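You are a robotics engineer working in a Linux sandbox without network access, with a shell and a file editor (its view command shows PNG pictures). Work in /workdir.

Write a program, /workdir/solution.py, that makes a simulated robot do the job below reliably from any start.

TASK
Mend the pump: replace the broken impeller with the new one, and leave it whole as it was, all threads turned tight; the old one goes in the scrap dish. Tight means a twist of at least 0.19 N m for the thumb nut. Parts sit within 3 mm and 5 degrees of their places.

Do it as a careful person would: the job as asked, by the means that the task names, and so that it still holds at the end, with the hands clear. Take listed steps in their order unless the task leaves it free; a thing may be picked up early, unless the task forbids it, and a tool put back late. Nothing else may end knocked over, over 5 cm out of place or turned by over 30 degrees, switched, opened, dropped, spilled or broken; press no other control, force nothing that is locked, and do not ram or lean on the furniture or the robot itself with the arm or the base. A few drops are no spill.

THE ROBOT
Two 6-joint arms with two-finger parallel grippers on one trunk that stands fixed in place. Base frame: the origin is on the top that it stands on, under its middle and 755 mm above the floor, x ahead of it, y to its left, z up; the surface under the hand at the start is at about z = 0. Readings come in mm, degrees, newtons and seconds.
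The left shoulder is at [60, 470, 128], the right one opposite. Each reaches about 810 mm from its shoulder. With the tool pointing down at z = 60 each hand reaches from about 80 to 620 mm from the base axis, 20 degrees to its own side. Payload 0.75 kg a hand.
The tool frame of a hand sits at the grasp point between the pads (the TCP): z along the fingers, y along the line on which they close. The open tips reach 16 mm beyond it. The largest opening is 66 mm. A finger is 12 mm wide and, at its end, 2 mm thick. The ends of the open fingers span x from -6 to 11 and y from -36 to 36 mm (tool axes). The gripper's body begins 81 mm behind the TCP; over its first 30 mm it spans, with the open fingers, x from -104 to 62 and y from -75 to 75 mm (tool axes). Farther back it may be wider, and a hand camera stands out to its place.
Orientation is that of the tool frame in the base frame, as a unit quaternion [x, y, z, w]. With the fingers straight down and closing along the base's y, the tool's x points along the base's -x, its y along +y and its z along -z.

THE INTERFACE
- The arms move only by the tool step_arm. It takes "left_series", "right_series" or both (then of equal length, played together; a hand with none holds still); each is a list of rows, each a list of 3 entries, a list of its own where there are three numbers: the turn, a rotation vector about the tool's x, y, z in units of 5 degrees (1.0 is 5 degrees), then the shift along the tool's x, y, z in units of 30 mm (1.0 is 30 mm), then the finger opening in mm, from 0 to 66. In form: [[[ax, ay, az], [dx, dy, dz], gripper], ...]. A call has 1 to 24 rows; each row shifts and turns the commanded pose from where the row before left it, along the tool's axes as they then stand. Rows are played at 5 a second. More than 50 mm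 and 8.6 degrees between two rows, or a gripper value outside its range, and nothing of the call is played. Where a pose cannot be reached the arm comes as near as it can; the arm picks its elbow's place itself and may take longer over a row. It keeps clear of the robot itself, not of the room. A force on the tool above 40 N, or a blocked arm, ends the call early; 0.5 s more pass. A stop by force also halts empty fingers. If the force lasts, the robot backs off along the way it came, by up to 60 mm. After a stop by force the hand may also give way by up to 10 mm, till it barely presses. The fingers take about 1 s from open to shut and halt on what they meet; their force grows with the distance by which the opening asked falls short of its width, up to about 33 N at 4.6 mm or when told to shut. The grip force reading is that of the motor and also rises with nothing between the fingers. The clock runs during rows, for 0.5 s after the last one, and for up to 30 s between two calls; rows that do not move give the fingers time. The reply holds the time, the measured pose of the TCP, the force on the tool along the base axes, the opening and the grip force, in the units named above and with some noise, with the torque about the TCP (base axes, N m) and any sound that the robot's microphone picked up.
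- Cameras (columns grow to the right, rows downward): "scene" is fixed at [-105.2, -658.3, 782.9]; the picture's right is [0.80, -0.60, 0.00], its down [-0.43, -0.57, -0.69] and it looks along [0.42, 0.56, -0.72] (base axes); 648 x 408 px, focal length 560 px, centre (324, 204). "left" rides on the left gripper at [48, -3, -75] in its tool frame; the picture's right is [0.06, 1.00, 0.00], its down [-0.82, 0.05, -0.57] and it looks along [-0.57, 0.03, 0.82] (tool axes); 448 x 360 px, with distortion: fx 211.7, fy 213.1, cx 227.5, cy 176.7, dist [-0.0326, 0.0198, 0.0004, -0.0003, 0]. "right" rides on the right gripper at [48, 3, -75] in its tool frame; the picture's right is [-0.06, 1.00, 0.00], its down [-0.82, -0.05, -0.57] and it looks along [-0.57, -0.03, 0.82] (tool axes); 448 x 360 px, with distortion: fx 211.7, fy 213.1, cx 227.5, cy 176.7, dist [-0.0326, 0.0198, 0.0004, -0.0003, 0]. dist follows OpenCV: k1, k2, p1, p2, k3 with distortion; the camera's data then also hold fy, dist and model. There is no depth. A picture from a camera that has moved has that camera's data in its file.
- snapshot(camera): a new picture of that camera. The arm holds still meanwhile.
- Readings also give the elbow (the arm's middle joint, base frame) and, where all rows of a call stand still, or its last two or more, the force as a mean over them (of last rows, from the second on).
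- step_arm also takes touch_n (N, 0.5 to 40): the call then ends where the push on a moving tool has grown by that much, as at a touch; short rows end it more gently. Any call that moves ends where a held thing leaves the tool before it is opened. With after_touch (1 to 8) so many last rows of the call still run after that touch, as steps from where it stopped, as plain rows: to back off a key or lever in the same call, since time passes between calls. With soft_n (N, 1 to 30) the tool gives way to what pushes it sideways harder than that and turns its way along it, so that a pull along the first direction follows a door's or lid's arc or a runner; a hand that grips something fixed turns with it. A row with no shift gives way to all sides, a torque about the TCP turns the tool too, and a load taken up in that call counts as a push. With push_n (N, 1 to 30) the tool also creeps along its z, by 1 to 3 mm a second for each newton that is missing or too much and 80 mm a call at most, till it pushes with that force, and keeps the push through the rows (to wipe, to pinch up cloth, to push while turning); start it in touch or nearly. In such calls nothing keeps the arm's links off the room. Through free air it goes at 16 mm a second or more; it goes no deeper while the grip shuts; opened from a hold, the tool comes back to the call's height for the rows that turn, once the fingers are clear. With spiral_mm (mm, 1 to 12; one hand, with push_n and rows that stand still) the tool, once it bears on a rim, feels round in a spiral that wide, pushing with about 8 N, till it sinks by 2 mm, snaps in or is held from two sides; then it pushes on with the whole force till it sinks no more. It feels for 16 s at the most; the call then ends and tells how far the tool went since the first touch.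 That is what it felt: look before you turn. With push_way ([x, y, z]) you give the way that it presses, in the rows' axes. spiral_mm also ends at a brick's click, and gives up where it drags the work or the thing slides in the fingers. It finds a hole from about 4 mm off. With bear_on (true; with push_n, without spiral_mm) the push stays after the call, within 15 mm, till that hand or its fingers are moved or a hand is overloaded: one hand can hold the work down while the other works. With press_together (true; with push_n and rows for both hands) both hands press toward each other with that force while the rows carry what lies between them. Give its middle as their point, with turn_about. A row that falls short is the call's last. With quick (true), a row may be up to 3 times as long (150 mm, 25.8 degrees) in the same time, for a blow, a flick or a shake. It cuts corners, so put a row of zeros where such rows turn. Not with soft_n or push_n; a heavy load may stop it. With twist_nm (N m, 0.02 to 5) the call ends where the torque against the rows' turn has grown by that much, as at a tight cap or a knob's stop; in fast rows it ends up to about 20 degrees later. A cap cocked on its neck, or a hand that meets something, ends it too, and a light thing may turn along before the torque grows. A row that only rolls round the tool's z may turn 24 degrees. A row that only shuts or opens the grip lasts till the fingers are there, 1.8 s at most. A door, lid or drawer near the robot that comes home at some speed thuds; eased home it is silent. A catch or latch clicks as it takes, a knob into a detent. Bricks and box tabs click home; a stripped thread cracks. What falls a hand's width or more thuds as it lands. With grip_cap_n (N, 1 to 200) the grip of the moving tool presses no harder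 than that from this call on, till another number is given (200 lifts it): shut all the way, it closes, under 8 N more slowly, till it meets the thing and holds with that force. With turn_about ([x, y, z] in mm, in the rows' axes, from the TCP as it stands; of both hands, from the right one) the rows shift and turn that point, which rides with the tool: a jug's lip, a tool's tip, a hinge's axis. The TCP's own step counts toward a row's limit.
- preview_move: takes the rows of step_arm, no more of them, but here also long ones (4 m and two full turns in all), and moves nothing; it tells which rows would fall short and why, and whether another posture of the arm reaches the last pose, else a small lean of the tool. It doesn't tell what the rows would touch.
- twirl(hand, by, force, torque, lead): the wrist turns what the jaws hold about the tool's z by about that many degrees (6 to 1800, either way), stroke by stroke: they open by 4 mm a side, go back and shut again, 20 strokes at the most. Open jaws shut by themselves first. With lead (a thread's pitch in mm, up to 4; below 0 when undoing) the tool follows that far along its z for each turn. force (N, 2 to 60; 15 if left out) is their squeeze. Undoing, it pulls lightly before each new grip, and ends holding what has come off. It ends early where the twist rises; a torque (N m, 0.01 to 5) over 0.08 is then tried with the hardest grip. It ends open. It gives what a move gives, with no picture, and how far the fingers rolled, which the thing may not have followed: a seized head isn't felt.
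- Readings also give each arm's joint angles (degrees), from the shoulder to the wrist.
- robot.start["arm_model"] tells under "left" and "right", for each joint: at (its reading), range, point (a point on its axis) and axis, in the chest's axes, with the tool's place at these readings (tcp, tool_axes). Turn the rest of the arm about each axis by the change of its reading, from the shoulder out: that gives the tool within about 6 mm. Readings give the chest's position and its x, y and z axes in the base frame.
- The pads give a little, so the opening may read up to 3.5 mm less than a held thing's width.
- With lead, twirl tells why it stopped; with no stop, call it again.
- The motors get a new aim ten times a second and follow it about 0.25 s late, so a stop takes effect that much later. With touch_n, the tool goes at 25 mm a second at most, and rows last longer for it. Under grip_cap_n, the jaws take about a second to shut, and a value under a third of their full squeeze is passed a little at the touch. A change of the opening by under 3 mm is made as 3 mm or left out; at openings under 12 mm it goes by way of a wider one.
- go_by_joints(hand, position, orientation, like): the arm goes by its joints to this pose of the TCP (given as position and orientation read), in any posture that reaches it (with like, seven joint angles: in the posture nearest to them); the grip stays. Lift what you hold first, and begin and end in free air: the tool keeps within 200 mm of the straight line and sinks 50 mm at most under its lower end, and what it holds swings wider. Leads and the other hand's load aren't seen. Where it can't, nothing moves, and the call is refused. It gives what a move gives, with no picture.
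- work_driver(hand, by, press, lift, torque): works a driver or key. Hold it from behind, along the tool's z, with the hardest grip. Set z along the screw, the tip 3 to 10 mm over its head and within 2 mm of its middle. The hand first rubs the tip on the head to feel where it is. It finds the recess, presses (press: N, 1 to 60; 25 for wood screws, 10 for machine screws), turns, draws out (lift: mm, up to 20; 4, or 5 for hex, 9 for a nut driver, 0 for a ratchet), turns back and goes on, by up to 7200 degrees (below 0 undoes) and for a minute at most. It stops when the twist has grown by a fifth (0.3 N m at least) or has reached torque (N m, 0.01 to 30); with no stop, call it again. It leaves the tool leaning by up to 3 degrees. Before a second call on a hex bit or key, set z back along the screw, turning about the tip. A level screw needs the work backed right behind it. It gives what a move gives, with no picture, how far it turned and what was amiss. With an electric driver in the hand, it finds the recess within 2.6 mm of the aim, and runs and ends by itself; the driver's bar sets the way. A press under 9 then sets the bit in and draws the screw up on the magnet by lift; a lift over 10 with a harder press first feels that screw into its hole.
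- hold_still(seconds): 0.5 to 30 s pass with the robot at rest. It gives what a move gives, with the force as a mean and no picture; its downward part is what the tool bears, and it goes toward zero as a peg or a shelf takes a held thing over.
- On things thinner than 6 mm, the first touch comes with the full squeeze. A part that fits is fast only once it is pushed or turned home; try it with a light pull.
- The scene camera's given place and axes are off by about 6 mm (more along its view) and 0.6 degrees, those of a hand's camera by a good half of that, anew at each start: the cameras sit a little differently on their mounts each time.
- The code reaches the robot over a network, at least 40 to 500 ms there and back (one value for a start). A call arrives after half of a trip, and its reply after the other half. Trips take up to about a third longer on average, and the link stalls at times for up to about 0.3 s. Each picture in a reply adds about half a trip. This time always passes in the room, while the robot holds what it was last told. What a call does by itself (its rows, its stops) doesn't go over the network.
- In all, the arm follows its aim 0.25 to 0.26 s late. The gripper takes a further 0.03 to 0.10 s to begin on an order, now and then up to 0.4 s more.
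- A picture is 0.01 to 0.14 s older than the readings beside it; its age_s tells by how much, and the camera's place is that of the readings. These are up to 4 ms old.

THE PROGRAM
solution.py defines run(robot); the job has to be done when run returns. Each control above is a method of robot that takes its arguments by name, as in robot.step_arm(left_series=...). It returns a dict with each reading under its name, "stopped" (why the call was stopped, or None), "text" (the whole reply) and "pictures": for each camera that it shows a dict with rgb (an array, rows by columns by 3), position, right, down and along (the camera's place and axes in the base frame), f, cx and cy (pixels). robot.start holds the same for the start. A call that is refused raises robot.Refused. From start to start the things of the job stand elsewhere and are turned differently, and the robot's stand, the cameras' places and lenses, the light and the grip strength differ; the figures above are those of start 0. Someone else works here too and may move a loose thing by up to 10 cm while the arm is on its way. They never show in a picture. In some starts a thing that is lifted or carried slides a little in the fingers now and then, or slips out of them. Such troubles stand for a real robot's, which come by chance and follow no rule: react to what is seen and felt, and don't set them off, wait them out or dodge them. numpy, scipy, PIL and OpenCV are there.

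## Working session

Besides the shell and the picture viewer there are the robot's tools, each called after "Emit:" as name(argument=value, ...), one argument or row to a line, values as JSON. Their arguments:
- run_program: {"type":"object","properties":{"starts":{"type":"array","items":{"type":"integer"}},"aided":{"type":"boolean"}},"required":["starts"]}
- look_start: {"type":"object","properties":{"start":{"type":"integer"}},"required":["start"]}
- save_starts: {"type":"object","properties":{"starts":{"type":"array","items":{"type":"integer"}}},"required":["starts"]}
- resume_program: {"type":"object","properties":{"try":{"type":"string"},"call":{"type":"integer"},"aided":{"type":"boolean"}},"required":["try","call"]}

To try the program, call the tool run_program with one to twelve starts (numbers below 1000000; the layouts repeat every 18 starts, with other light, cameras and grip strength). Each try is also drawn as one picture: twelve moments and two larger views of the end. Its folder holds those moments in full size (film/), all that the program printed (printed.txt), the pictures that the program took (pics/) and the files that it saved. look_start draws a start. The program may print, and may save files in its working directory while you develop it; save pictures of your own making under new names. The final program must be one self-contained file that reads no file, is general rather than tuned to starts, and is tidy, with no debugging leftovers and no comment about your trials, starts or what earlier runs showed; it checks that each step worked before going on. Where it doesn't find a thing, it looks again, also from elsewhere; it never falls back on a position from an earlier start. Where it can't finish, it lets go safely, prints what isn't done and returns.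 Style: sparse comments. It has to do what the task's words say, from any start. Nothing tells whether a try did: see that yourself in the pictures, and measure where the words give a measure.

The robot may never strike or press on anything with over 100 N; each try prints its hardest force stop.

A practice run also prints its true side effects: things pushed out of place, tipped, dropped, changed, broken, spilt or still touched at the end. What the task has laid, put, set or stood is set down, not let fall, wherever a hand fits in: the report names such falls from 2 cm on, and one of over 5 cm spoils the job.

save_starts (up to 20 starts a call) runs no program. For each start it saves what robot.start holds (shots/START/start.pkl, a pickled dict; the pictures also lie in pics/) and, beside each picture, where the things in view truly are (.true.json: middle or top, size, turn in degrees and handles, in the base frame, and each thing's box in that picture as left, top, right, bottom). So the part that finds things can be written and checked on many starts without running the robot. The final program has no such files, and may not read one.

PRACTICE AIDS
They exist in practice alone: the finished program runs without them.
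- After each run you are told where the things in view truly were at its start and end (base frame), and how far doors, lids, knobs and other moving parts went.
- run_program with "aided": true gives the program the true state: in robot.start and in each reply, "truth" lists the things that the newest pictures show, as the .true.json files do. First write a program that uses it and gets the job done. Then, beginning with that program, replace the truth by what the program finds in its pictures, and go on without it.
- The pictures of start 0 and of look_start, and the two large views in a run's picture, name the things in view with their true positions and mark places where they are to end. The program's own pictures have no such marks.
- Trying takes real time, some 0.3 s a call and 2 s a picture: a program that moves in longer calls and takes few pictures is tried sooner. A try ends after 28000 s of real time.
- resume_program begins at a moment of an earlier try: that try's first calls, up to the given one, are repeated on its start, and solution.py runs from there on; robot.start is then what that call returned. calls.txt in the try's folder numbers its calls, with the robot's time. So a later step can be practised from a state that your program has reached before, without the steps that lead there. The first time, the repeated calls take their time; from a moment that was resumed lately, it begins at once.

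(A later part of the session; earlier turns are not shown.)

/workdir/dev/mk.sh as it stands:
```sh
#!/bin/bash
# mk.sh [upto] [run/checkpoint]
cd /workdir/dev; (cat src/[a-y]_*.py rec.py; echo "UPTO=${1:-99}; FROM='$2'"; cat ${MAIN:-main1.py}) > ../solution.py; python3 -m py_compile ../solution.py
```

```bash
cd /workdir/dev; sed -n 1,330p src/f_job.py
```

```text
RESTING, SURVEY_Z, PUMP_VIEW_Z = (280.0, 260.0), 220.0, 165.0
STROKE, BACK, THREAD, TIGHT, LEAN = 170.0, 315.0, 6.0, 0.36, 50.0
UPRIGHT, STEREO, LOOSE = (4, 4, 1, 0.2, 0.2, 4), (4, 4, 4, 0.2, 0.2, 4), (15, 15, 15, 4, 4, 5)
OFFSETS = [np.zeros(3)] * 2 + [polar(1.0, a) for a in (0, 180, 90, 270)] + [polar(1.8, 45 + 135 * k) for k in range(8)]


def best(fits, least):
    return max((fit for fit in fits if fit.score > 0.5 and fit.count > least), key=lambda fit: fit.count, default=None)


def distance(A, B):
    return np.linalg.norm(A[:2, 3] - B[:2, 3])


def roomiest(room, near):
    """The cell nearest to a pose among those that have room, or the most of it."""
    if room.max() < -20:
        raise Trouble("there is no room to put a part down")
    return CELLS[np.unravel_index((20 * np.minimum(room, 0) - cells_from(near)).argmax(), room.shape)]


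class Job:
    def __init__(self, robot):
        self.right, self.left = Hand(robot, "right"), Hand(robot, "left")
        self.pump, self.dish = None, None
        self.fitted = [OLD, CAP, HOUSING, *NUTS]
        self.lying, self.holding = {}, False

    def steps(self):
        return ([("find the pump", self.prepare_right), ("find the new impeller", self.prepare_left)]
                + [("take a thumb nut off", partial(self.remove_nut, nut)) for nut in NUTS]
                + [("take the housing off", self.remove_housing), ("take the shaft cap off", self.remove_cap),
                   ("put the broken impeller in the scrap dish", self.scrap_impeller),
                   ("bring the new impeller within reach", self.relay_impeller),
                   ("fit the new impeller", self.fit_impeller), ("fit the shaft cap", self.fit_cap),
                   ("fit the housing", self.fit_housing)]
                + [("turn a thumb nut tight", partial(self.fit_nut, nut)) for nut in NUTS] + [("check the work", self.check_all)])

    # Getting about

    def obstacles(self):
        """Places, radii and heights of what stands on the table."""
        things = [(pose[:2, 3], part.radius, pose[2, 3] + part.height) for part, pose in self.lying.items()]
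        if self.pump is not None:
            things.append((self.pump[:2, 3], 70, PUMP_TOP if HOUSING in self.fitted else STUD_TOP))
        return things

    def travel(self, hand, T):
        """Goes to pose T, as low as the things on the way allow."""
        below = max(18.0, hand.held[2, 3] if hand.load else 0.0)
        beside = max(45.0, hand.load.radius if hand.load else 0.0) + 25

        def over(line):
            z = np.full(len(line), 45 + below)
            for place, radius, top in self.obstacles():
                near = np.linalg.norm(line[:, :2] - place, axis=1) < radius + beside
                z[near] = np.maximum(z[near], top + below + 16)
            z[[0, -1]] = np.maximum(z, line[:, 2])[[0, -1]]
            for i, j in combinations(range(len(z)), 2):
                z[i:j + 1] = np.maximum(z[i:j + 1], np.linspace(z[i], z[j], j - i + 1))
            return z

        far = distance(T, hand.pose) > 100
        if hand.adrift:
            hand.reset()
        if hand.move(T, over=over) or np.abs(gap(T, hand.pose)).max() > 20:
            hand.adrift = True
            raise Trouble(f"the {hand.side} arm was stopped on its way")
        hand.adrift = far

    def around(self, hand, radius, swing, z, turn=0.0):
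        """A pose at this reach and bearing from the shoulder, the bearing counted toward the other arm."""
        swing *= 1 if hand is self.right else -1
        return hand_pose(hand.shoulder * [1, 1, 0] + polar(radius, swing) + UP * z, swing + turn)

    def rest(self, hand):
        hand.opening = 66
        self.travel(hand, self.around(hand, RESTING[0], 0, RESTING[1]))

    def toward(self, hand, point, heading):
        """The pose over a point, drawn in toward the shoulder as far as the arm's reach needs."""
        heading = hand.swing(point) + np.clip(wrap(heading - hand.swing(point)), -STROKE + 2, STROKE - 2)
        for back in range(0, 300, 10):
            T = hand_pose(point - polar(back, hand.swing(point)), heading)
            if hand.joints_for(T) is not None:
                return T
        raise Trouble("a place is out of reach")

    # Finding things

    def survey(self, hand, places):
        views = []
        for place in places:
            self.travel(hand, self.around(hand, *place))
            views.append(hand.look())
        return views

    def wake(self, hand, places):
        """Takes the first pictures, from which the camera's seat on the hand is measured."""
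        views = []
        for k, place in enumerate(places):
            hand.opening = (66, 30)[k % 2 and k < len(places) - 2]
            views += self.survey(hand, [place])
        quality = hand.fit_mount(views)
        note(hand, "mount", quality, gap(hand.mount, hand.stated_mount))  #D
        if quality < 0.5:
            raise Trouble("the fingers can't be made out")
        return [hand.locate(view) for view in views]

    def match_pump(self, hand, view, guess, radius, turn, spread):
        """Fits the pump near a guess; a radius of 0 leaves out the search."""
        poses = [pose for score, pose in search(view, pump_marks(self.fitted), guess, radius, turn) if score > 0.4] if radius else [guess]
        return best((Fit([view], pump_solids(self.fitted), pose, spread, hand.load_solids(), reaches=(10, 7, 5, 3, 2, 2))
                     for pose in poses), 70)

    def match_part(self, hand, view, part, guess, radius, spread=UPRIGHT):
        fits = []
        for score, pose in search(view, part.marks, guess, radius, 180.0 if part is HOUSING else 0.0, 4):
            taken = any(other is not part and distance(pose, at) < 15 for other, at in self.lying.items())
            if score > 0.4 and (hand.on_floor(pose) or self.in_dish(pose)) and not taken:
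                backdrop = view.backdrop(pose, part.radius)
                if part.period == 90:
                    disc = Fit([view], part.solids[:3], pose, spread, backdrop=backdrop)
                    pose = align_vanes(view, disc.pose)
                fits.append(Fit([view], part.solids, pose, spread, backdrop=backdrop, reaches=(5, 3, 2, 2)))
        return best(fits, 1.5 * part.radius if part is HOUSING else 12)

    def calibrate(self, hand, views, pose, level, match, centre, stations):
        """Sights a thing from many sides, and starts anew if it is moved meanwhile."""
        hand.opening, hand.sightings = 66, []
        for offset, turn in stations * 3:
            swing = hand.swing(pose[:3, 3])
            self.travel(hand, self.toward(hand, pose[:3, 3] * [1, 1, 0] + rz(swing) @ offset, swing + turn))
            view = hand.look()
            views = views + [view]
            fit = match(view, pose, 40) or match(view, pose, 160)
            if fit is None:
                note(hand, "not sighted")  #D
                continue
            note(hand, "sighted", round(fit.count), round(fit.score, 2), gap(fit.pose @ frame(centre), pose @ frame(centre)))  #D
            if distance(fit.pose, pose) > (30 if len(hand.sightings) < 3 else 12):
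                hand.sightings = []
            hand.sight(view, fit, centre)
            pose = hand.calibrate(fit.pose, level)
            if len(hand.sightings) >= len(stations):
                note(hand, "calibrated", hand.errors, gap(hand.mount, hand.finger_mount), np.abs(hand.residual).max(), pose[:3, 3])  #D
                hand.map_floor(views)
                return pose
        raise Trouble("nothing could be sighted to measure the arm by")

    def seek(self, hand, views, match, name):
        """Looks for a thing in the views at hand, then from other places."""
        for places in ([], [(400, 25, 200), (400, 50, 200), (400, 70, 200)], [(250, 60, 200, 40), (480, 55, 200, 120), (330, 40, 200, -70)]):
            views = self.survey(hand, places) or views
            fit = best(filter(None, (match(view, frame(view.on_level([224, 110], 0))) for view in views)), 0)
            if fit:
                return fit.pose
        raise Trouble(f"the {name} can't be found")

    def prepare_right(self):
        hand = self.right
        if self.left.position[1] < 250:
            self.rest(self.left)
        views = self.wake(hand, [(200, -15, SURVEY_Z), (330, -15, SURVEY_Z), (200, 35, SURVEY_Z), (330, 25, SURVEY_Z), (340, 55, SURVEY_Z)])
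        pose = self.seek(hand, views[-2:], lambda view, guess: self.match_pump(hand, view, guess, 300, 180, LOOSE), "pump")
        self.pump = self.calibrate(
            hand, views, pose, 0.0, lambda view, guess, radius: self.match_pump(hand, view, guess, radius, 10 if radius < 100 else 180, LOOSE),
            (0, 0, 80), [((-20, 0, 220), 0), ((0, 0, 180), -70), ((-30, 0, 170), -150), ((0, -60, 170), -60), ((20, 0, 170), 0),
                         ((-40, 0, 165), 0), ((0, 60, 170), 60), ((0, 0, 180), 80), ((-50, 0, 170), 150), ((10, 0, 165), 165)])
        self.dish = self.find_dish(views)

    def prepare_left(self):
        hand = self.left
        self.rest(self.right)
        views = self.wake(hand, [(300, 0, SURVEY_Z), (300, 25, SURVEY_Z), (420, 72, SURVEY_Z), (370, 52, SURVEY_Z)])
        match = lambda view, guess, radius: self.match_part(hand, view, NEW, guess, radius, LOOSE)
        pose = self.seek(hand, views[-2:], lambda view, guess: match(view, shifted(guess, UP * TRAY_Z), 300), NEW.name)

        def match_turned(view, guess, radius):
            fit = match(view, guess, radius)
            if fit:
                turn = bearing(guess[:2, 0]) - bearing(fit.pose[:2, 0])
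                fit = Fit([view], NEW.solids, fit.pose @ frame(R=rz(turn - wrap(turn, 90))), LOOSE, backdrop=TRAY, reaches=(3, 2))
            return fit

        self.lying[NEW] = self.calibrate(
            hand, views, pose, TRAY_Z, match_turned, (0, 0, 10),
            [((0, 0, 150), 0), ((0, 0, 90), -90), ((0, 0, 70), -160), ((0, -50, 90), -30), ((20, 0, 65), 0),
             ((0, 60, 90), 20), ((0, 0, 70), 90), ((0, 0, 130), 160)])
        self.rest(hand)

    def find_dish(self, views):
        """The middle of the largest red patch."""
        red = ndimage.binary_opening(np.any([view.plan(RED, CELLS, 20) > 0.5 for view in views], 0), iterations=2)
        labels, count = ndimage.label(ndimage.binary_fill_holes(red))
        sizes = ndimage.sum(red, labels, np.arange(count + 1))
        if sizes.max() < 200:
            return None
        middle = cv2.minAreaRect(CELLS[labels == sizes.argmax()][:, :2].astype(np.float32))[0]
        return frame((*middle, 0))

    def in_dish(self, pose):
        return self.dish is not None and distance(pose, self.dish) < 70

    def free_place(self, part):
        """A bare place on the table ahead of the right shoulder, clear of the pump, the dish and the other parts."""
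        hand, size = self.right, max(part.radius, 25)
        reach = cells_from(frame(hand.shoulder))
        room = [hand.floor[TABLE] - 25 - size, cells_from(self.pump) - 195, reach - 235, 345 - reach, CELLS[..., 0] - 240]
        room += [cells_from(pose) - (62 if HOUSING not in (part, other) else 125) for other, pose in self.lying.items() if other is not part]
        if self.dish is not None:
            room.append(cells_from(self.dish) - 110 - size)
        return roomiest(np.min(room, 0), self.pump)

    def tray_place(self):
        room = np.minimum(self.left.floor[TRAY] - 47, cells_from(self.pump) - 150)
        return roomiest(room, frame(self.right.shoulder)) + UP * TRAY_Z

    def view_pump(self, heading, aside=0.0):
        """Looks at the pump from above, and at the load with it."""
        hand = self.right
        z = PUMP_VIEW_Z + (30 if hand.load is HOUSING else 0)
        for attempt in range(6):
            point = self.pump[:3, 3] * [1, 1, 0] + rz(heading) @ (-15, aside, z + 15 * (attempt // 2))
            self.travel(hand, self.toward(hand, point, heading + 40 * (attempt // 2)))
            view = hand.look()
            level = frame(self.pump[:3, 3] * [1, 1, 0], rz(bearing(self.pump[:2, 0])))
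            fit = self.match_pump(hand, view, level, 0, 0, UPRIGHT)
            if fit is None or fit.score < 0.65:
                fit = best(filter(None, [fit, self.match_pump(hand, view, level, 150, 40, UPRIGHT)]), 0)
            if fit:
                note(hand, "pump", round(fit.count), round(fit.score, 2), gap(fit.pose @ frame(UP * 90), self.pump @ frame(UP * 90)))  #D
                moved, self.pump = distance(fit.pose, self.pump), fit.pose
                if moved < 25:
                    if hand.load:
                        hand.check_load(view, placed(pump_solids(self.fitted), self.pump))
                    return view
        raise Trouble("the pump can't be found")

    def seat(self, part):
        return frame(apply(self.pump, part.seat[:3, 3]), rz(bearing(self.pump[:2, 0])))

    def height_over_seat(self, view, part):
        """How high a part on its pin is above its seat, or None if it isn't there."""
        others = placed(pump_solids([other for other in self.fitted if other is not part]), self.pump)
        solids = [solid for solid in part.solids if solid.round or part is HOUSING]
        fit = best((Fit([view], solids, shifted(self.seat(part), UP * z), (0.05, 0.05, 5, 0.1, 0.1, 0.1), others, reaches=(4, 3, 2, 2))
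                    for z in (0, 6)), 8)
        note(self.right, "over seat", part.name, *((round(fit.count), fit.score, gap(fit.pose, self.seat(part))[2]) if fit else ()))  #D
        return fit and fit.pose[2, 3] - self.seat(part)[2, 3]

    def inspect(self, part, heading):
        """Measures how high a fitted part is above its seat; one that is gone is taken to lie nearby."""
        for turn in (0, 60, -120):
            height = self.height_over_seat(self.view_pump(heading + turn), part)
            if height is not None:
                return height
        self.fitted.remove(part)
        self.lying[part] = frame(self.seat(part)[:3, 3] * [1, 1, 0])
        raise Trouble(f"the {part.name} isn't on the pump")

    # Picking and placing

    def grip_heading(self, hand, part, pose, near=None):
        near = hand.swing(pose[:3, 3]) if near is None else near
        if part is HOUSING:
            return bearing(pose[:2, 0]) + 180 * (abs(wrap(bearing(self.pump[:2, 0]) - hand.swing(self.pump[:3, 3]))) > 150)
        return near + wrap(bearing(pose[:2, 0]) + part.phase - near, part.period) if part.period else near

    def grasp(self, hand, part, pose, heading):
        """Comes down over a part and shuts on it."""
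        T = hand.grip_pose(part, pose, heading)
        above = shifted(T, UP * (part.height + 24 - part.grip[1]))
        hand.opening = part.opening
        self.travel(hand, shifted(above, UP * 8))
        hand.move(above, pace=5)
        hand.settle(above, 1.5, 4.0)
        hand.move(T, pace=5)
        if hand.position[2] < T[2, 3] + 4:
            hand.settle(T, 0.7 if part in NUTS else 1.0)
            if (hand.take_flats if part in NUTS else hand.take)(part, pose):
                return
        hand.move(shifted(above, UP * 20), pace=8)
        raise Trouble(f"the {part.name} couldn't be gripped")

    def locate(self, hand, part):
        """Finds a loose part, near where it was last known to be or farther off."""
        pose, hand.opening, close = self.lying[part], 66, True
        heading = self.grip_heading(hand, part, pose)
        for _ in range(8):
            point = pose[:3, 3] + UP * (part.height + (55 if close else 150))
            aside = 100 if wrap(heading - hand.swing(point)) < 0 else -100
            self.travel(hand, self.toward(hand, point, heading + aside * close))
            first = hand.look()
            fit = self.match_part(hand, first, part, pose, 25) or self.match_part(hand, first, part, pose, 200)
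            if fit and close and distance(fit.pose, pose) < 20:
                self.travel(hand, self.toward(hand, point, heading))
                both = Fit([first, hand.look()], part.solids, fit.pose, STEREO, backdrop=first.backdrop(fit.pose, part.radius), reaches=(6, 4, 3, 2, 2))
                note(hand, "found", part.name, round(fit.count), round(fit.score, 2), gap(fit.pose, pose)[:3], round(both.count), round(both.score, 2), gap(both.pose, fit.pose)[[0, 1, 2, 5]])  #D
                if both.score > 0.5:
                    self.lying[part] = both.pose
                    return both.pose
            elif fit:
                note(hand, "spotted", part.name, round(fit.count), round(fit.score, 2), gap(fit.pose, pose)[:3])  #D
                pose = self.lying[part] = fit.pose
                heading = self.grip_heading(hand, part, pose)
            elif not close:
                heading += 120
            close = fit is not None
        raise Trouble(f"the {part.name} can't be found")

    def fetch(self, hand, part):
        if hand.load is not part:
            pose = self.locate(hand, part)
            self.grasp(hand, part, pose, self.grip_heading(hand, part, pose))
            del self.lying[part]
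            hand.rise(15, pace=5)

    def pose_for(self, hand, position, heading):
        """The tool's pose that has the load upright at this position."""
        turn = bearing((DOWN @ hand.held[:3, :3])[:2, 0])
        return frame(position, rz(heading + turn)) @ inv(hand.held)

    def set_down(self, hand, position, heading):
        part = hand.load
        self.travel(hand, self.pose_for(hand, position + UP * 45, heading))
        hand.check_load(hand.look(), [])
        height = hand.sink(self.pose_for(hand, position, heading))
        if height > 8:
            hand.rise(45)
```

```bash
cd /workdir/dev; sed -n 331,700p src/f_job.py; cat src/g_run.py; ./mk.sh; ls ../runs
```

```text
            raise Trouble(f"something is in the way of the {part.name}")
        hand.relax()
        self.lying[part] = frame([*apply(hand.pose, hand.held[:3, 3])[:2], position[2]], rz(bearing((hand.pose @ hand.held)[:2, 0])))
        hand.release(part.opening)
        hand.rise(45)

    def park(self, part):
        self.fetch(self.right, part)
        place = self.free_place(part)
        note(self.right, "park", part.name, place)  #D
        self.set_down(self.right, place, self.right.swing(place) - 20)

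    def lift_off(self, part, by, pace):
        """Draws the gripped part straight up, and sees that the pump has stayed down."""
        self.right.move(shifted(self.right.pose, UP * by), pace)
        self.fitted.remove(part)

    # Taking apart

    def regrip(self, nut, back, height):
        """Lets the nut go, turns the wrist back by a whole number of flats and grips it again."""
        hand = self.right
        hand.release(34)
        hand.roll(hand.q[5] + back)
        pose = shifted(self.seat(nut), UP * height)
        hand.settle(hand.grip_pose(nut, pose, hand.heading), 1.0, 2.0, 4)
        if not hand.take_flats(nut, pose):
            raise Trouble("the thumb nut couldn't be gripped again")

    def grasp_fitted(self, part, heading):
        """Grips a part where it sits on the pump; returns how high above its seat that is."""
        hand = self.right
        hand.opening = 66
        height = self.inspect(part, heading)
        pose = shifted(self.seat(part), UP * (height if part in NUTS else 0.0))
        if part is OLD:
            pose = align_vanes(hand.look(), pose)
        self.grasp(hand, part, pose, heading if part is CAP else self.grip_heading(hand, part, pose, heading))
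        return height

    def remove_nut(self, nut):
        hand = self.right
        if nut in self.fitted:
            height = self.grasp_fitted(nut, hand.swing(self.seat(nut)[:3, 3]) - 10)
            height = 0.0 if height < 1 else height - 0.5
            while True:
                height += (hand.q[5] + STROKE) / 360
                hand.roll(-STROKE)
                if height > THREAD + 0.3:
                    break
                self.regrip(nut, BACK, height)
            hand.held = shifted(hand.held, -UP * 0.3)
            self.lift_off(nut, 15, 3)
        self.park(nut)

    def remove_housing(self):
        if HOUSING in self.fitted:
            self.grasp_fitted(HOUSING, self.grip_heading(self.right, HOUSING, self.pump))
            self.lift_off(HOUSING, 60, 4)
        self.park(HOUSING)

    def leaning(self, pump, side, back):
        """The left tool's pose with its tips on the flange, or that far back from there."""
        R = rot(polar(LEAN, side + 90)) @ rz(side) @ DOWN
        return frame(apply(pump, UP * FLANGE_Z) + polar(39, side) + UP * 5 - R[:, 2] * (16 + back), R)

    def holding_side(self, pump):
        hand = self.left
        for turn in (-25, 25, -32, 32, -40, 40, -15, 15, -50, 50):
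            side = hand.swing(pump[:3, 3]) + 180 + turn
            clear = min(abs(wrap(bearing(pump[:2, 0]) + angle - side)) for angle in STUD_ANGLES) > 30
            if clear and all(hand.joints_for(self.leaning(pump, side, back)) is not None for back in (-10, 150)):
                return side
        raise Trouble("the pump is out of the left hand's reach")

    def hold_pump(self):
        """Presses the flange down with the left fingertips; returns the side they come from."""
        hand, pump = self.left, self.pump
        hand.opening = 66
        for back, radius in ((170, 120), (110, 40)):
            side = self.holding_side(pump)
            self.travel(hand, shifted(self.leaning(pump, side, back), UP * 30))
            fit = self.match_pump(hand, hand.look(), pump, radius, 10, (10, 10, 10, 2, 2, 5))
            if fit is None:
                raise Trouble("the left hand doesn't see the pump")
            note(hand, "pump", round(fit.count), round(fit.score, 2), gap(fit.pose, pump), side)  #D
            pump = fit.pose
        hand.grip(0)
        self.holding = True
        hand.move(shifted(self.leaning(pump, side, 70), UP * 15), pace=15)
        T = self.leaning(pump, side, 0)
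        hand.move(shifted(T, UP * 12), pace=8)
        hand.settle(shifted(T, UP * 12), 2.0, 4.0)
        if abs(hand.sink(T)) > 10:
            raise Trouble("the left hand missed the flange")
        hand.move(shifted(hand.pose, -UP * 16), pace=3)
        note(hand, "pressed", gap(hand.pose, T))  #D
        return side

    def free_pump(self):
        hand = self.left
        hand.relax()
        hand.rise(15, pace=5)
        hand.move(shifted(hand.pose, UP * 40 - 110 * hand.pose[:3, 2]), pace=15)
        self.holding = False
        self.rest(hand)

    def remove_cap(self):
        if CAP in self.fitted:
            self.grasp_fitted(CAP, self.hold_pump() + 180)
            self.lift_off(CAP, 35, 2)
            self.right.rise(30)
            self.free_pump()
        self.park(CAP)

    def view_dish(self):
        hand = self.right
        for _ in range(6):
            if self.dish is None:
                self.dish = self.find_dish(self.survey(hand, [(230, 10, SURVEY_Z), (230, 55, SURVEY_Z), (350, 20, SURVEY_Z)]))
                continue
            point, views = self.dish[:3, 3] + UP * 190, []
            for turn in (-90, 90)[::1 if hand.q[5] > 0 else -1]:
                self.travel(hand, self.toward(hand, point, hand.swing(point) + turn))
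                views.append(hand.look())
            before, self.dish = self.dish, self.find_dish(views)
            note(hand, "dish", self.dish is not None and gap(self.dish, before)[:2])  #D
            if self.dish is not None and distance(self.dish, before) < 25:
                return self.dish[:3, 3]
        raise Trouble("the scrap dish can't be found")

    def check_scrap(self):
        hand = self.right
        hand.opening = 66
        self.view_dish()
        if distance(self.locate(hand, OLD), self.dish) > 32:
            raise Trouble("the broken impeller isn't in the dish")

    def scrap_impeller(self):
        hand = self.right
        if OLD in self.fitted:
            self.grasp_fitted(OLD, hand.swing(self.pump[:3, 3]))
            self.lift_off(OLD, 35, 4)
        self.fetch(hand, OLD)
        place = self.view_dish()
        self.set_down(hand, place + UP * DISH_Z, hand.swing(place))
        self.check_scrap()

    # Putting together

    def relay_impeller(self):
        """The left hand moves the new impeller to the tray's corner that the right one reaches."""
        hand = self.left
        place = self.tray_place()
        note(hand, "relay", place)  #D
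        self.rest(self.right)
        self.fetch(hand, NEW)
        self.set_down(hand, place, self.right.swing(place) + 180)
        self.rest(hand)

    def engage(self, part, mouth, heading, depth):
        """Feels the load onto its pin, which it meets with its foot at the mouth's height."""
        hand = self.right
        for offset in OFFSETS:
            foot = shifted(self.seat(part), UP * (mouth - part.seat[2, 3]))  #D
            T = self.pose_for(hand, self.seat(part)[:3, 3] + UP * (mouth - part.seat[2, 3]) + offset, heading)
            if hand.position[2] > T[2, 3] + 15:
                self.travel(hand, shifted(T, UP * 15))
            above = hand.actual(hand.nodded(hand.joints_for(T), -4.0))
            hand.move(above, pace=3)
            hand.settle(above, 0.45)
            hand.dip(T[2, 3] - max(depth, 0) - 4.5)
            note(hand, "dipped", offset[:2], gap(hand.pose @ hand.held, foot)[:5])  #D
            if hand.position[2] >= T[2, 3] - depth:
                hand.push(8, spiral_mm=3)
                note(hand, "spiral", gap(hand.pose @ hand.held, foot)[:5], words(hand))  #D
            if hand.position[2] < T[2, 3] - depth:
                return
            hand.rise(10, pace=3)
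            hand.reset()
        raise Trouble(f"the {part.name} doesn't go on")

    def let_go_on_pump(self, part, opening):
        hand = self.right
        hand.relax()
        hand.release(opening)
        hand.rise(40)
        hand.opening = 66
        return self.inspect(part, hand.heading)

    def slide_home(self, part, opening):
        hand = self.right
        hand.sink(self.pose_for(hand, self.seat(part)[:3, 3], hand.heading))
        self.fitted.append(part)
        if self.let_go_on_pump(part, opening) > 2.8:
            raise Trouble(f"the {part.name} isn't down on its seat")

    def square_heading(self):
        swing = self.right.swing(self.pump[:3, 3])
        return swing + wrap(bearing(self.pump[:2, 0]) - swing, 180)

    def fit_impeller(self):
        self.fetch(self.right, NEW)
        self.view_pump(self.square_heading())
        self.engage(NEW, SHAFT_TOP, self.square_heading(), 3.0)
        self.slide_home(NEW, 48)

    def fit_cap(self):
        hand = self.right
        if CAP not in self.fitted:
            self.fetch(hand, CAP)
            self.view_pump(self.square_heading())
            hand.snapped = False
            self.engage(CAP, SHAFT_TOP, self.square_heading(), -3.0)
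            for force in (10, 16, 22):
                hand.push(force)
                note(hand, "pushed", force, gap(hand.pose @ hand.held, self.seat(CAP))[:5], hand.snapped)  #D
                if hand.snapped:
                    break
            self.fitted.append(CAP)
            if self.let_go_on_pump(CAP, CAP.opening) < 1.5 and hand.snapped:
                return
        self.press_cap()

    def press_cap(self):
        """Presses the cap home with the shut fingertips."""
        hand = self.right
        hand.opening = 66
        top = self.inspect(CAP, self.square_heading()) + CAP.height
        T = hand_pose(self.seat(CAP)[:3, 3] + polar(3.5, hand.heading) + UP * (top + 17), hand.heading)
        hand.grip(0)
        self.travel(hand, shifted(T, UP * 12))
        hand.settle(shifted(T, UP * 6), 1.0, 3.0)
        hand.sink(T)
        hand.push(28)
        if self.let_go_on_pump(CAP, 0) > 1.5:
            raise Trouble("the shaft cap isn't home")

    def fit_housing(self):
        hand = self.right
        self.fetch(hand, HOUSING)
        self.view_pump(self.grip_heading(hand, HOUSING, self.pump), aside=75)
        heading = bearing(self.pump[:2, 0]) - bearing((DOWN @ hand.held[:3, :3])[:2, 0])
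        self.engage(HOUSING, STUD_TOP - 2, heading, 3.5)
        self.slide_home(HOUSING, HOUSING.opening)

    def start_nut(self, nut):
        """Sets a nut on its stud and gives it the first turn."""
        hand = self.right
        self.fetch(hand, nut)
        heading = hand.swing(self.seat(nut)[:3, 3]) + STROKE - 3
        self.view_pump(heading)
        self.engage(nut, STUD_TOP, heading, -3.0)
        self.fitted.append(nut)
        before = hand.position[2]
        hand.roll(STROKE)
        note(hand, "started", hand.position[2] - before, gap(hand.pose @ hand.held, self.seat(nut))[:3])  #D
        if apply(hand.pose, hand.held[:3, 3])[2] < self.seat(nut)[2, 3] + THREAD - 3.2:
            hand.roll(-STROKE)
            self.lift_off(nut, 15, 3)
            raise Trouble("the thumb nut missed its thread")
        hand.relax()
        hand.release(34)
        hand.rise(40)

    def fit_nut(self, nut):
        hand = self.right
        if nut not in self.fitted:
            self.start_nut(nut)
        hand.opening = 66
        heading = hand.heading + BACK * (hand.q[5] > 140)
        height = self.inspect(nut, heading)
        self.grasp(hand, nut, shifted(self.seat(nut), UP * height), heading)
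        for _ in range(9):
            if height > THREAD:
                hand.dip(hand.position[2] - 3)
            turn = (STROKE - hand.q[5]) / 360
            if hand.roll(STROKE, 23.5 if height - turn > 0.7 else 8.0, twist_nm=0.1):
                break
            height = max(height - turn, 0.0)
            self.regrip(nut, -BACK, height)
        note(hand, "down", height, hand.q[5])  #D
        tight = self.tighten(nut)
        if self.let_go_on_pump(nut, 34) > 1.0 or not tight:
            raise Trouble("the thumb nut isn't tight")

    def tighten(self, nut):
        """Turns on in small steps till the wrist's twist has been high enough twice running."""
        hand = self.right
        if hand.q[5] > 110:
            hand.relax()
            self.regrip(nut, -90, 0.0)
        twists = [0.0]
        while len(twists) < 24 and min(twists[-2:]) < TIGHT:
            hand.roll(hand.aim[5] + (2.5 if twists[-1] < TIGHT else 0.7))
            twists.append(hand.twist)
        note(hand, "twists", np.array(twists[1:]))  #D
        return min(twists[-2:]) >= TIGHT

    # Ending

    def check_all(self):
        self.check_scrap()
        self.right.opening = 66
        for part in (HOUSING, *NUTS):
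            if self.inspect(part, self.right.swing(self.pump[:3, 3])) > 1.5:
                raise Trouble(f"the {part.name} isn't down on its seat")

    def recover(self):
        """Brings the hands into free air, and notes where a lost part was last."""
        for hand in (self.right, self.left):
            if hand.lost and hand.lost not in self.fitted:
                self.lying[hand.lost] = frame(hand.position * [1, 1, 0], rz(bearing((hand.pose @ hand.held)[:2, 0])))
                note(hand, "LOST", hand.position, things(hand, scene=True))  #D
            hand.lost = None
            if hand is self.left and self.holding:
                self.free_pump()
            elif hand.position[2] < PUMP_VIEW_Z - 10:
                hand.relax()
                if hand.load is None or hand.load in self.fitted:
                    hand.release(max(hand.width + 8, 34))
                hand.rise(45, pace=5)

    def withdraw(self):
        for hand in (self.right, self.left):
            if hand.load:
                place = self.free_place(hand.load) if hand is self.right else self.tray_place()
                self.set_down(hand, place, hand.swing(place))
            self.rest(hand)


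def attempt(job, step, tries):
    """Runs a step till it works; says whether it did."""
    for _ in range(tries):
        try:
            step()
            return True
        except (Trouble, job.right.robot.Refused) as trouble:
            print(f"Trouble: {trouble}")
            note(job.right, "TROUBLE", trouble)  #D
        with suppress(Trouble, job.right.robot.Refused):
            job.recover()
    return False


def run(robot):
    job = Job(robot)
    left = job.steps()
    while left and attempt(job, left[0][1], 5):
        left.pop(0)
    attempt(job, job.withdraw, 3)
    print("Not done: " + "; ".join(name for name, _ in left) if left else "The pump is mended.")
002_start1
003_start7
004_start0
004_start7
005_start7
006_start7
007_start7
008_start7
009_start0
009_start2
009_start3
009_start7
010_start7
011_start7
012_start7
013_start7
014_start0
014_start2
014_start3
014_start7
015_start0
015_start1
015_start2
015_start7
016_start0
016_start1
016_start2
016_start7
017_start7
```

Emit:
run_program(
  starts=[0,1,2,5,7,8],
  aided=true,
)

```text
start 0: the program ran to its end; ended at 1275 s after 733 calls; force stops 2, the hardest at 50 N; side effects: none; picture: runs/018_start0/film.png
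truly, at the start (base frame, mm): drain pump motor middle [229.0, -112.0, 52.0], turned -79.0 degrees; new impeller middle [304.0, 140.0, 16.0], turned 155.0 degrees; pump housing middle [227.0, -112.0, 90.0], turned -79.0 degrees; thumb nut middle [280.0, -102.0, 104.0], turned -79.0 degrees; thumb nut middle [199.0, -69.0, 104.0], turned -79.0 degrees; thumb nut middle [216.0, -162.0, 104.0], turned -79.0 degrees; pump scrap top [252.0, -356.0, 4.0], turned -69.0 degrees; scrap dish middle [252.0, -356.0, 15.0], turned -69.0 degrees; sparkling water jug middle [635.0, -460.0, 65.0], turned 0.0 degrees; pump spares tray middle [325.0, 150.0, 8.0], turned -90.0 degrees
truly, at the end (base frame, mm): drain pump motor middle [230.0, -114.0, 52.0], turned -81.0 degrees; new impeller middle [230.0, -114.0, 66.0], turned 9.0 degrees; pump housing middle [228.0, -114.0, 90.0], turned -81.0 degrees; thumb nut middle [281.0, -106.0, 104.0], turned -74.0 degrees; thumb nut middle [201.0, -71.0, 104.0], turned 110.0 degrees; thumb nut middle [216.0, -164.0, 104.0], turned 155.0 degrees; broken impeller middle [253.0, -357.0, 14.0], turned -106.0 degrees; scrap dish middle [252.0, -356.0, 15.0], turned -69.0 degrees; sparkling water jug middle [635.0, -460.0, 65.0], turned 0.0 degrees; juice jug middle [635.0, 260.0, 65.0], turned 0.0 degrees; pump spares tray middle [326.0, 152.0, 8.0], turned -90.0 degrees
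Trouble: the thumb nut isn't on the pump
Trouble: the right arm was stopped on its way
Trouble: the right arm was stopped on its way
Trouble: the thumb nut missed its thread

start 1: the program ran to its end; ended at 774 s after 381 calls; force stops 0; side effects: none; picture: runs/018_start1/film.png
truly, at the start (base frame, mm): drain pump motor middle [355.0, -94.0, 52.0], turned -84.0 degrees; new impeller middle [292.0, 149.0, 16.0], turned -147.0 degrees; pump housing middle [353.0, -94.0, 90.0], turned -84.0 degrees; thumb nut middle [407.0, -89.0, 104.0], turned -84.0 degrees; thumb nut middle [329.0, -49.0, 104.0], turned -84.0 degrees; thumb nut middle [338.0, -143.0, 104.0], turned -84.0 degrees; pump scrap top [243.0, -304.0, 4.0], turned -100.0 degrees; pump spares tray middle [325.0, 150.0, 8.0], turned -90.0 degrees; scrap dish middle [243.0, -304.0, 15.0], turned -100.0 degrees; drain pump leaflet middle [595.0, -100.0, 133.0], turned -90.0 degrees; large fountain tier middle [60.0, -140.0, 16.0], turned -81.0 degrees; juice jug middle [635.0, 260.0, 65.0], turned 0.0 degrees
truly, at the end (base frame, mm): drain pump motor middle [356.0, -94.0, 52.0], turned -84.0 degrees; new impeller middle [292.0, 149.0, 16.0], turned -147.0 degrees; pump housing middle [306.0, -492.0, 34.0], turned -115.0 degrees; shaft cap middle [365.0, -273.0, 7.0], turned 25.0 degrees; thumb nut middle [380.0, -319.0, 8.0], turned -61.0 degrees; thumb nut middle [359.0, -378.0, 8.0], turned -70.0 degrees; thumb nut middle [407.0, -421.0, 8.0], turned -80.0 degrees; broken impeller middle [243.0, -303.0, 14.0], turned -92.0 degrees; pump scrap top [243.0, -304.0, 4.0], turned -100.0 degrees; scrap dish middle [243.0, -304.0, 15.0], turned -100.0 degrees; sparkling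 water jug middle [635.0, -460.0, 65.0], turned 0.0 degrees; juice jug middle [635.0, 260.0, 65.0], turned 0.0 degrees; pump spares tray middle [325.0, 150.0, 8.0], turned -90.0 degrees
Trouble: the broken impeller can't be found
Trouble: the broken impeller can't be found
Trouble: the broken impeller can't be found
Trouble: the broken impeller can't be found

start 2: the program ran to its end; ended at 772 s after 400 calls; force stops 0; side effects: none; picture: runs/018_start2/film.png
truly, at the start (base frame, mm): drain pump motor middle [299.0, -129.0, 52.0], turned -106.0 degrees; new impeller middle [275.0, 110.0, 16.0], turned -90.0 degrees; pump housing middle [297.0, -128.0, 90.0], turned -106.0 degrees; thumb nut middle [349.0, -142.0, 104.0], turned -105.0 degrees; thumb nut middle [290.0, -77.0, 104.0], turned -105.0 degrees; thumb nut middle [265.0, -168.0, 104.0], turned -105.0 degrees; pump scrap top [242.0, -352.0, 4.0], turned -87.0 degrees; scrap dish middle [242.0, -352.0, 15.0], turned -87.0 degrees; sparkling water jug middle [635.0, -460.0, 65.0], turned 0.0 degrees
truly, at the end (base frame, mm): drain pump motor middle [299.0, -129.0, 52.0], turned -105.0 degrees; new impeller middle [275.0, 110.0, 16.0], turned -90.0 degrees; pump housing middle [270.0, -573.0, 34.0], turned -137.0 degrees; shaft cap middle [399.0, -467.0, 7.0], turned -86.0 degrees; thumb nut middle [378.0, -349.0, 8.0], turned 156.0 degrees; thumb nut middle [368.0, -412.0, 8.0], turned -124.0 degrees; thumb nut middle [329.0, -464.0, 8.0], turned -133.0 degrees; broken impeller middle [245.0, -352.0, 14.0], turned -104.0 degrees; pump scrap top [242.0, -351.0, 4.0], turned -87.0 degrees; scrap dish middle [242.0, -351.0, 15.0], turned -87.0 degrees; sparkling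 water jug middle [635.0, -460.0, 65.0], turned 0.0 degrees; juice jug middle [635.0, 260.0, 65.0], turned 0.0 degrees; pump spares tray middle [325.0, 150.0, 8.0], turned -90.0 degrees
Trouble: the thumb nut slipped out
Trouble: the broken impeller can't be found
Trouble: the broken impeller can't be found
Trouble: the broken impeller can't be found
Trouble: the broken impeller can't be found

start 5: the program ran to its end; ended at 861 s after 400 calls; force stops 0; side effects: none; picture: runs/018_start5/film.png
truly, at the start (base frame, mm): drain pump motor middle [406.0, -106.0, 52.0], turned -53.0 degrees; new impeller middle [355.0, 105.0, 16.0], turned -112.0 degrees; pump housing middle [405.0, -107.0, 90.0], turned -53.0 degrees; thumb nut middle [448.0, -74.0, 104.0], turned -53.0 degrees; thumb nut middle [361.0, -81.0, 104.0], turned -53.0 degrees; thumb nut middle [417.0, -157.0, 104.0], turned -53.0 degrees; pump scrap top [320.0, -304.0, 4.0], turned -102.0 degrees; pump spares tray middle [375.0, 150.0, 8.0], turned -90.0 degrees; scrap dish middle [320.0, -304.0, 15.0], turned -102.0 degrees; large fountain tier middle [110.0, -140.0, 16.0], turned -81.0 degrees; drain pump leaflet middle [645.0, -100.0, 133.0], turned -90.0 degrees
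truly, at the end (base frame, mm): drain pump motor middle [405.0, -100.0, 52.0], turned -57.0 degrees; new impeller middle [355.0, 105.0, 16.0], turned -112.0 degrees; pump housing middle [385.0, -551.0, 34.0], turned -124.0 degrees; shaft cap middle [291.0, -479.0, 7.0], turned 0.0 degrees; thumb nut middle [238.0, -201.0, 8.0], turned -77.0 degrees; thumb nut middle [394.0, -423.0, 8.0], turned -81.0 degrees; thumb nut middle [335.0, -438.0, 8.0], turned -39.0 degrees; broken impeller middle [323.0, -305.0, 14.0], turned -105.0 degrees; pump scrap top [320.0, -304.0, 4.0], turned -102.0 degrees; scrap dish middle [320.0, -304.0, 15.0], turned -102.0 degrees; sparkling water jug middle [685.0, -460.0, 65.0], turned 0.0 degrees; pump spares tray middle [375.0, 150.0, 8.0], turned -90.0 degrees; juice jug middle [685.0, 260.0, 65.0], turned 0.0 degrees
Trouble: the broken impeller can't be found
Trouble: the broken impeller can't be found
Trouble: the broken impeller can't be found
Trouble: the broken impeller can't be found

start 7: the program ran to its end; ended at 1188 s after 689 calls; force stops 0; side effects: none; picture: runs/018_start7/film.png
truly, at the start (base frame, mm): drain pump motor middle [360.0, -110.0, 52.0], turned -94.0 degrees; new impeller middle [291.0, 144.0, 16.0], turned -151.0 degrees; pump housing middle [358.0, -110.0, 90.0], turned -94.0 degrees; thumb nut middle [412.0, -114.0, 104.0], turned -94.0 degrees; thumb nut middle [342.0, -61.0, 104.0], turned -94.0 degrees; thumb nut middle [335.0, -155.0, 104.0], turned -94.0 degrees; pump scrap top [249.0, -330.0, 4.0], turned -99.0 degrees; scrap dish middle [249.0, -330.0, 15.0], turned -99.0 degrees; large fountain tier middle [60.0, -140.0, 16.0], turned -81.0 degrees; drain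 pump leaflet middle [595.0, -100.0, 133.0], turned -90.0 degrees
truly, at the end (base frame, mm): drain pump motor middle [362.0, -120.0, 52.0], turned -96.0 degrees; new impeller middle [362.0, -119.0, 66.0], turned 83.0 degrees; pump housing middle [360.0, -120.0, 90.0], turned -97.0 degrees; shaft cap middle [362.0, -120.0, 83.0], turned -81.0 degrees; thumb nut middle [414.0, -126.0, 104.0], turned 129.0 degrees; thumb nut middle [345.0, -70.0, 104.0], turned 93.0 degrees; thumb nut middle [335.0, -164.0, 104.0], turned 137.0 degrees; broken impeller middle [250.0, -329.0, 14.0], turned -103.0 degrees; pump scrap top [249.0, -330.0, 4.0], turned -99.0 degrees; scrap dish middle [249.0, -330.0, 15.0], turned -99.0 degrees; sparkling water jug middle [635.0, -460.0, 65.0], turned 0.0 degrees; juice jug middle [635.0, 260.0, 65.0], turned 0.0 degrees; pump spares tray middle [325.0, 150.0, 8.0], turned -90.0 degrees

start 8: the program ran to its end; ended at 805 s after 385 calls; force stops 0; side effects: none; picture: runs/018_start8/film.png
truly, at the start (base frame, mm): drain pump motor middle [311.0, -109.0, 52.0], turned -131.0 degrees; new impeller middle [250.0, 99.0, 16.0], turned -12.0 degrees; pump housing middle [310.0, -108.0, 90.0], turned -131.0 degrees; thumb nut middle [350.0, -144.0, 104.0], turned -131.0 degrees; thumb nut middle [326.0, -59.0, 104.0], turned -131.0 degrees; thumb nut middle [263.0, -130.0, 104.0], turned -131.0 degrees; scrap dish middle [218.0, -338.0, 15.0], turned -99.0 degrees; sparkling water jug middle [585.0, -460.0, 65.0], turned 0.0 degrees; juice jug middle [585.0, 260.0, 65.0], turned 0.0 degrees; drain pump leaflet middle [545.0, -100.0, 133.0], turned -90.0 degrees; pump spares tray middle [275.0, 150.0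, 8.0], turned -90.0 degrees
truly, at the end (base frame, mm): drain pump motor middle [312.0, -108.0, 52.0], turned -131.0 degrees; new impeller middle [250.0, 99.0, 16.0], turned -12.0 degrees; pump housing middle [291.0, -518.0, 34.0], turned -121.0 degrees; shaft cap middle [400.0, -427.0, 7.0], turned -104.0 degrees; thumb nut middle [357.0, -304.0, 8.0], turned -105.0 degrees; thumb nut middle [386.0, -360.0, 8.0], turned -116.0 degrees; thumb nut middle [341.0, -403.0, 8.0], turned -167.0 degrees; broken impeller middle [223.0, -338.0, 14.0], turned 174.0 degrees; pump scrap top [218.0, -338.0, 4.0], turned -99.0 degrees; sparkling water jug middle [585.0, -460.0, 65.0], turned 0.0 degrees; scrap dish middle [218.0, -338.0, 15.0], turned -99.0 degrees; juice jug middle [585.0, 260.0, 65.0], turned 0.0 degrees; pump spares tray middle [275.0, 150.0, 8.0], turned -90.0 degrees
Trouble: the broken impeller can't be found
Trouble: the broken impeller can't be found
Trouble: the broken impeller can't be found
Trouble: the broken impeller can't be found
```

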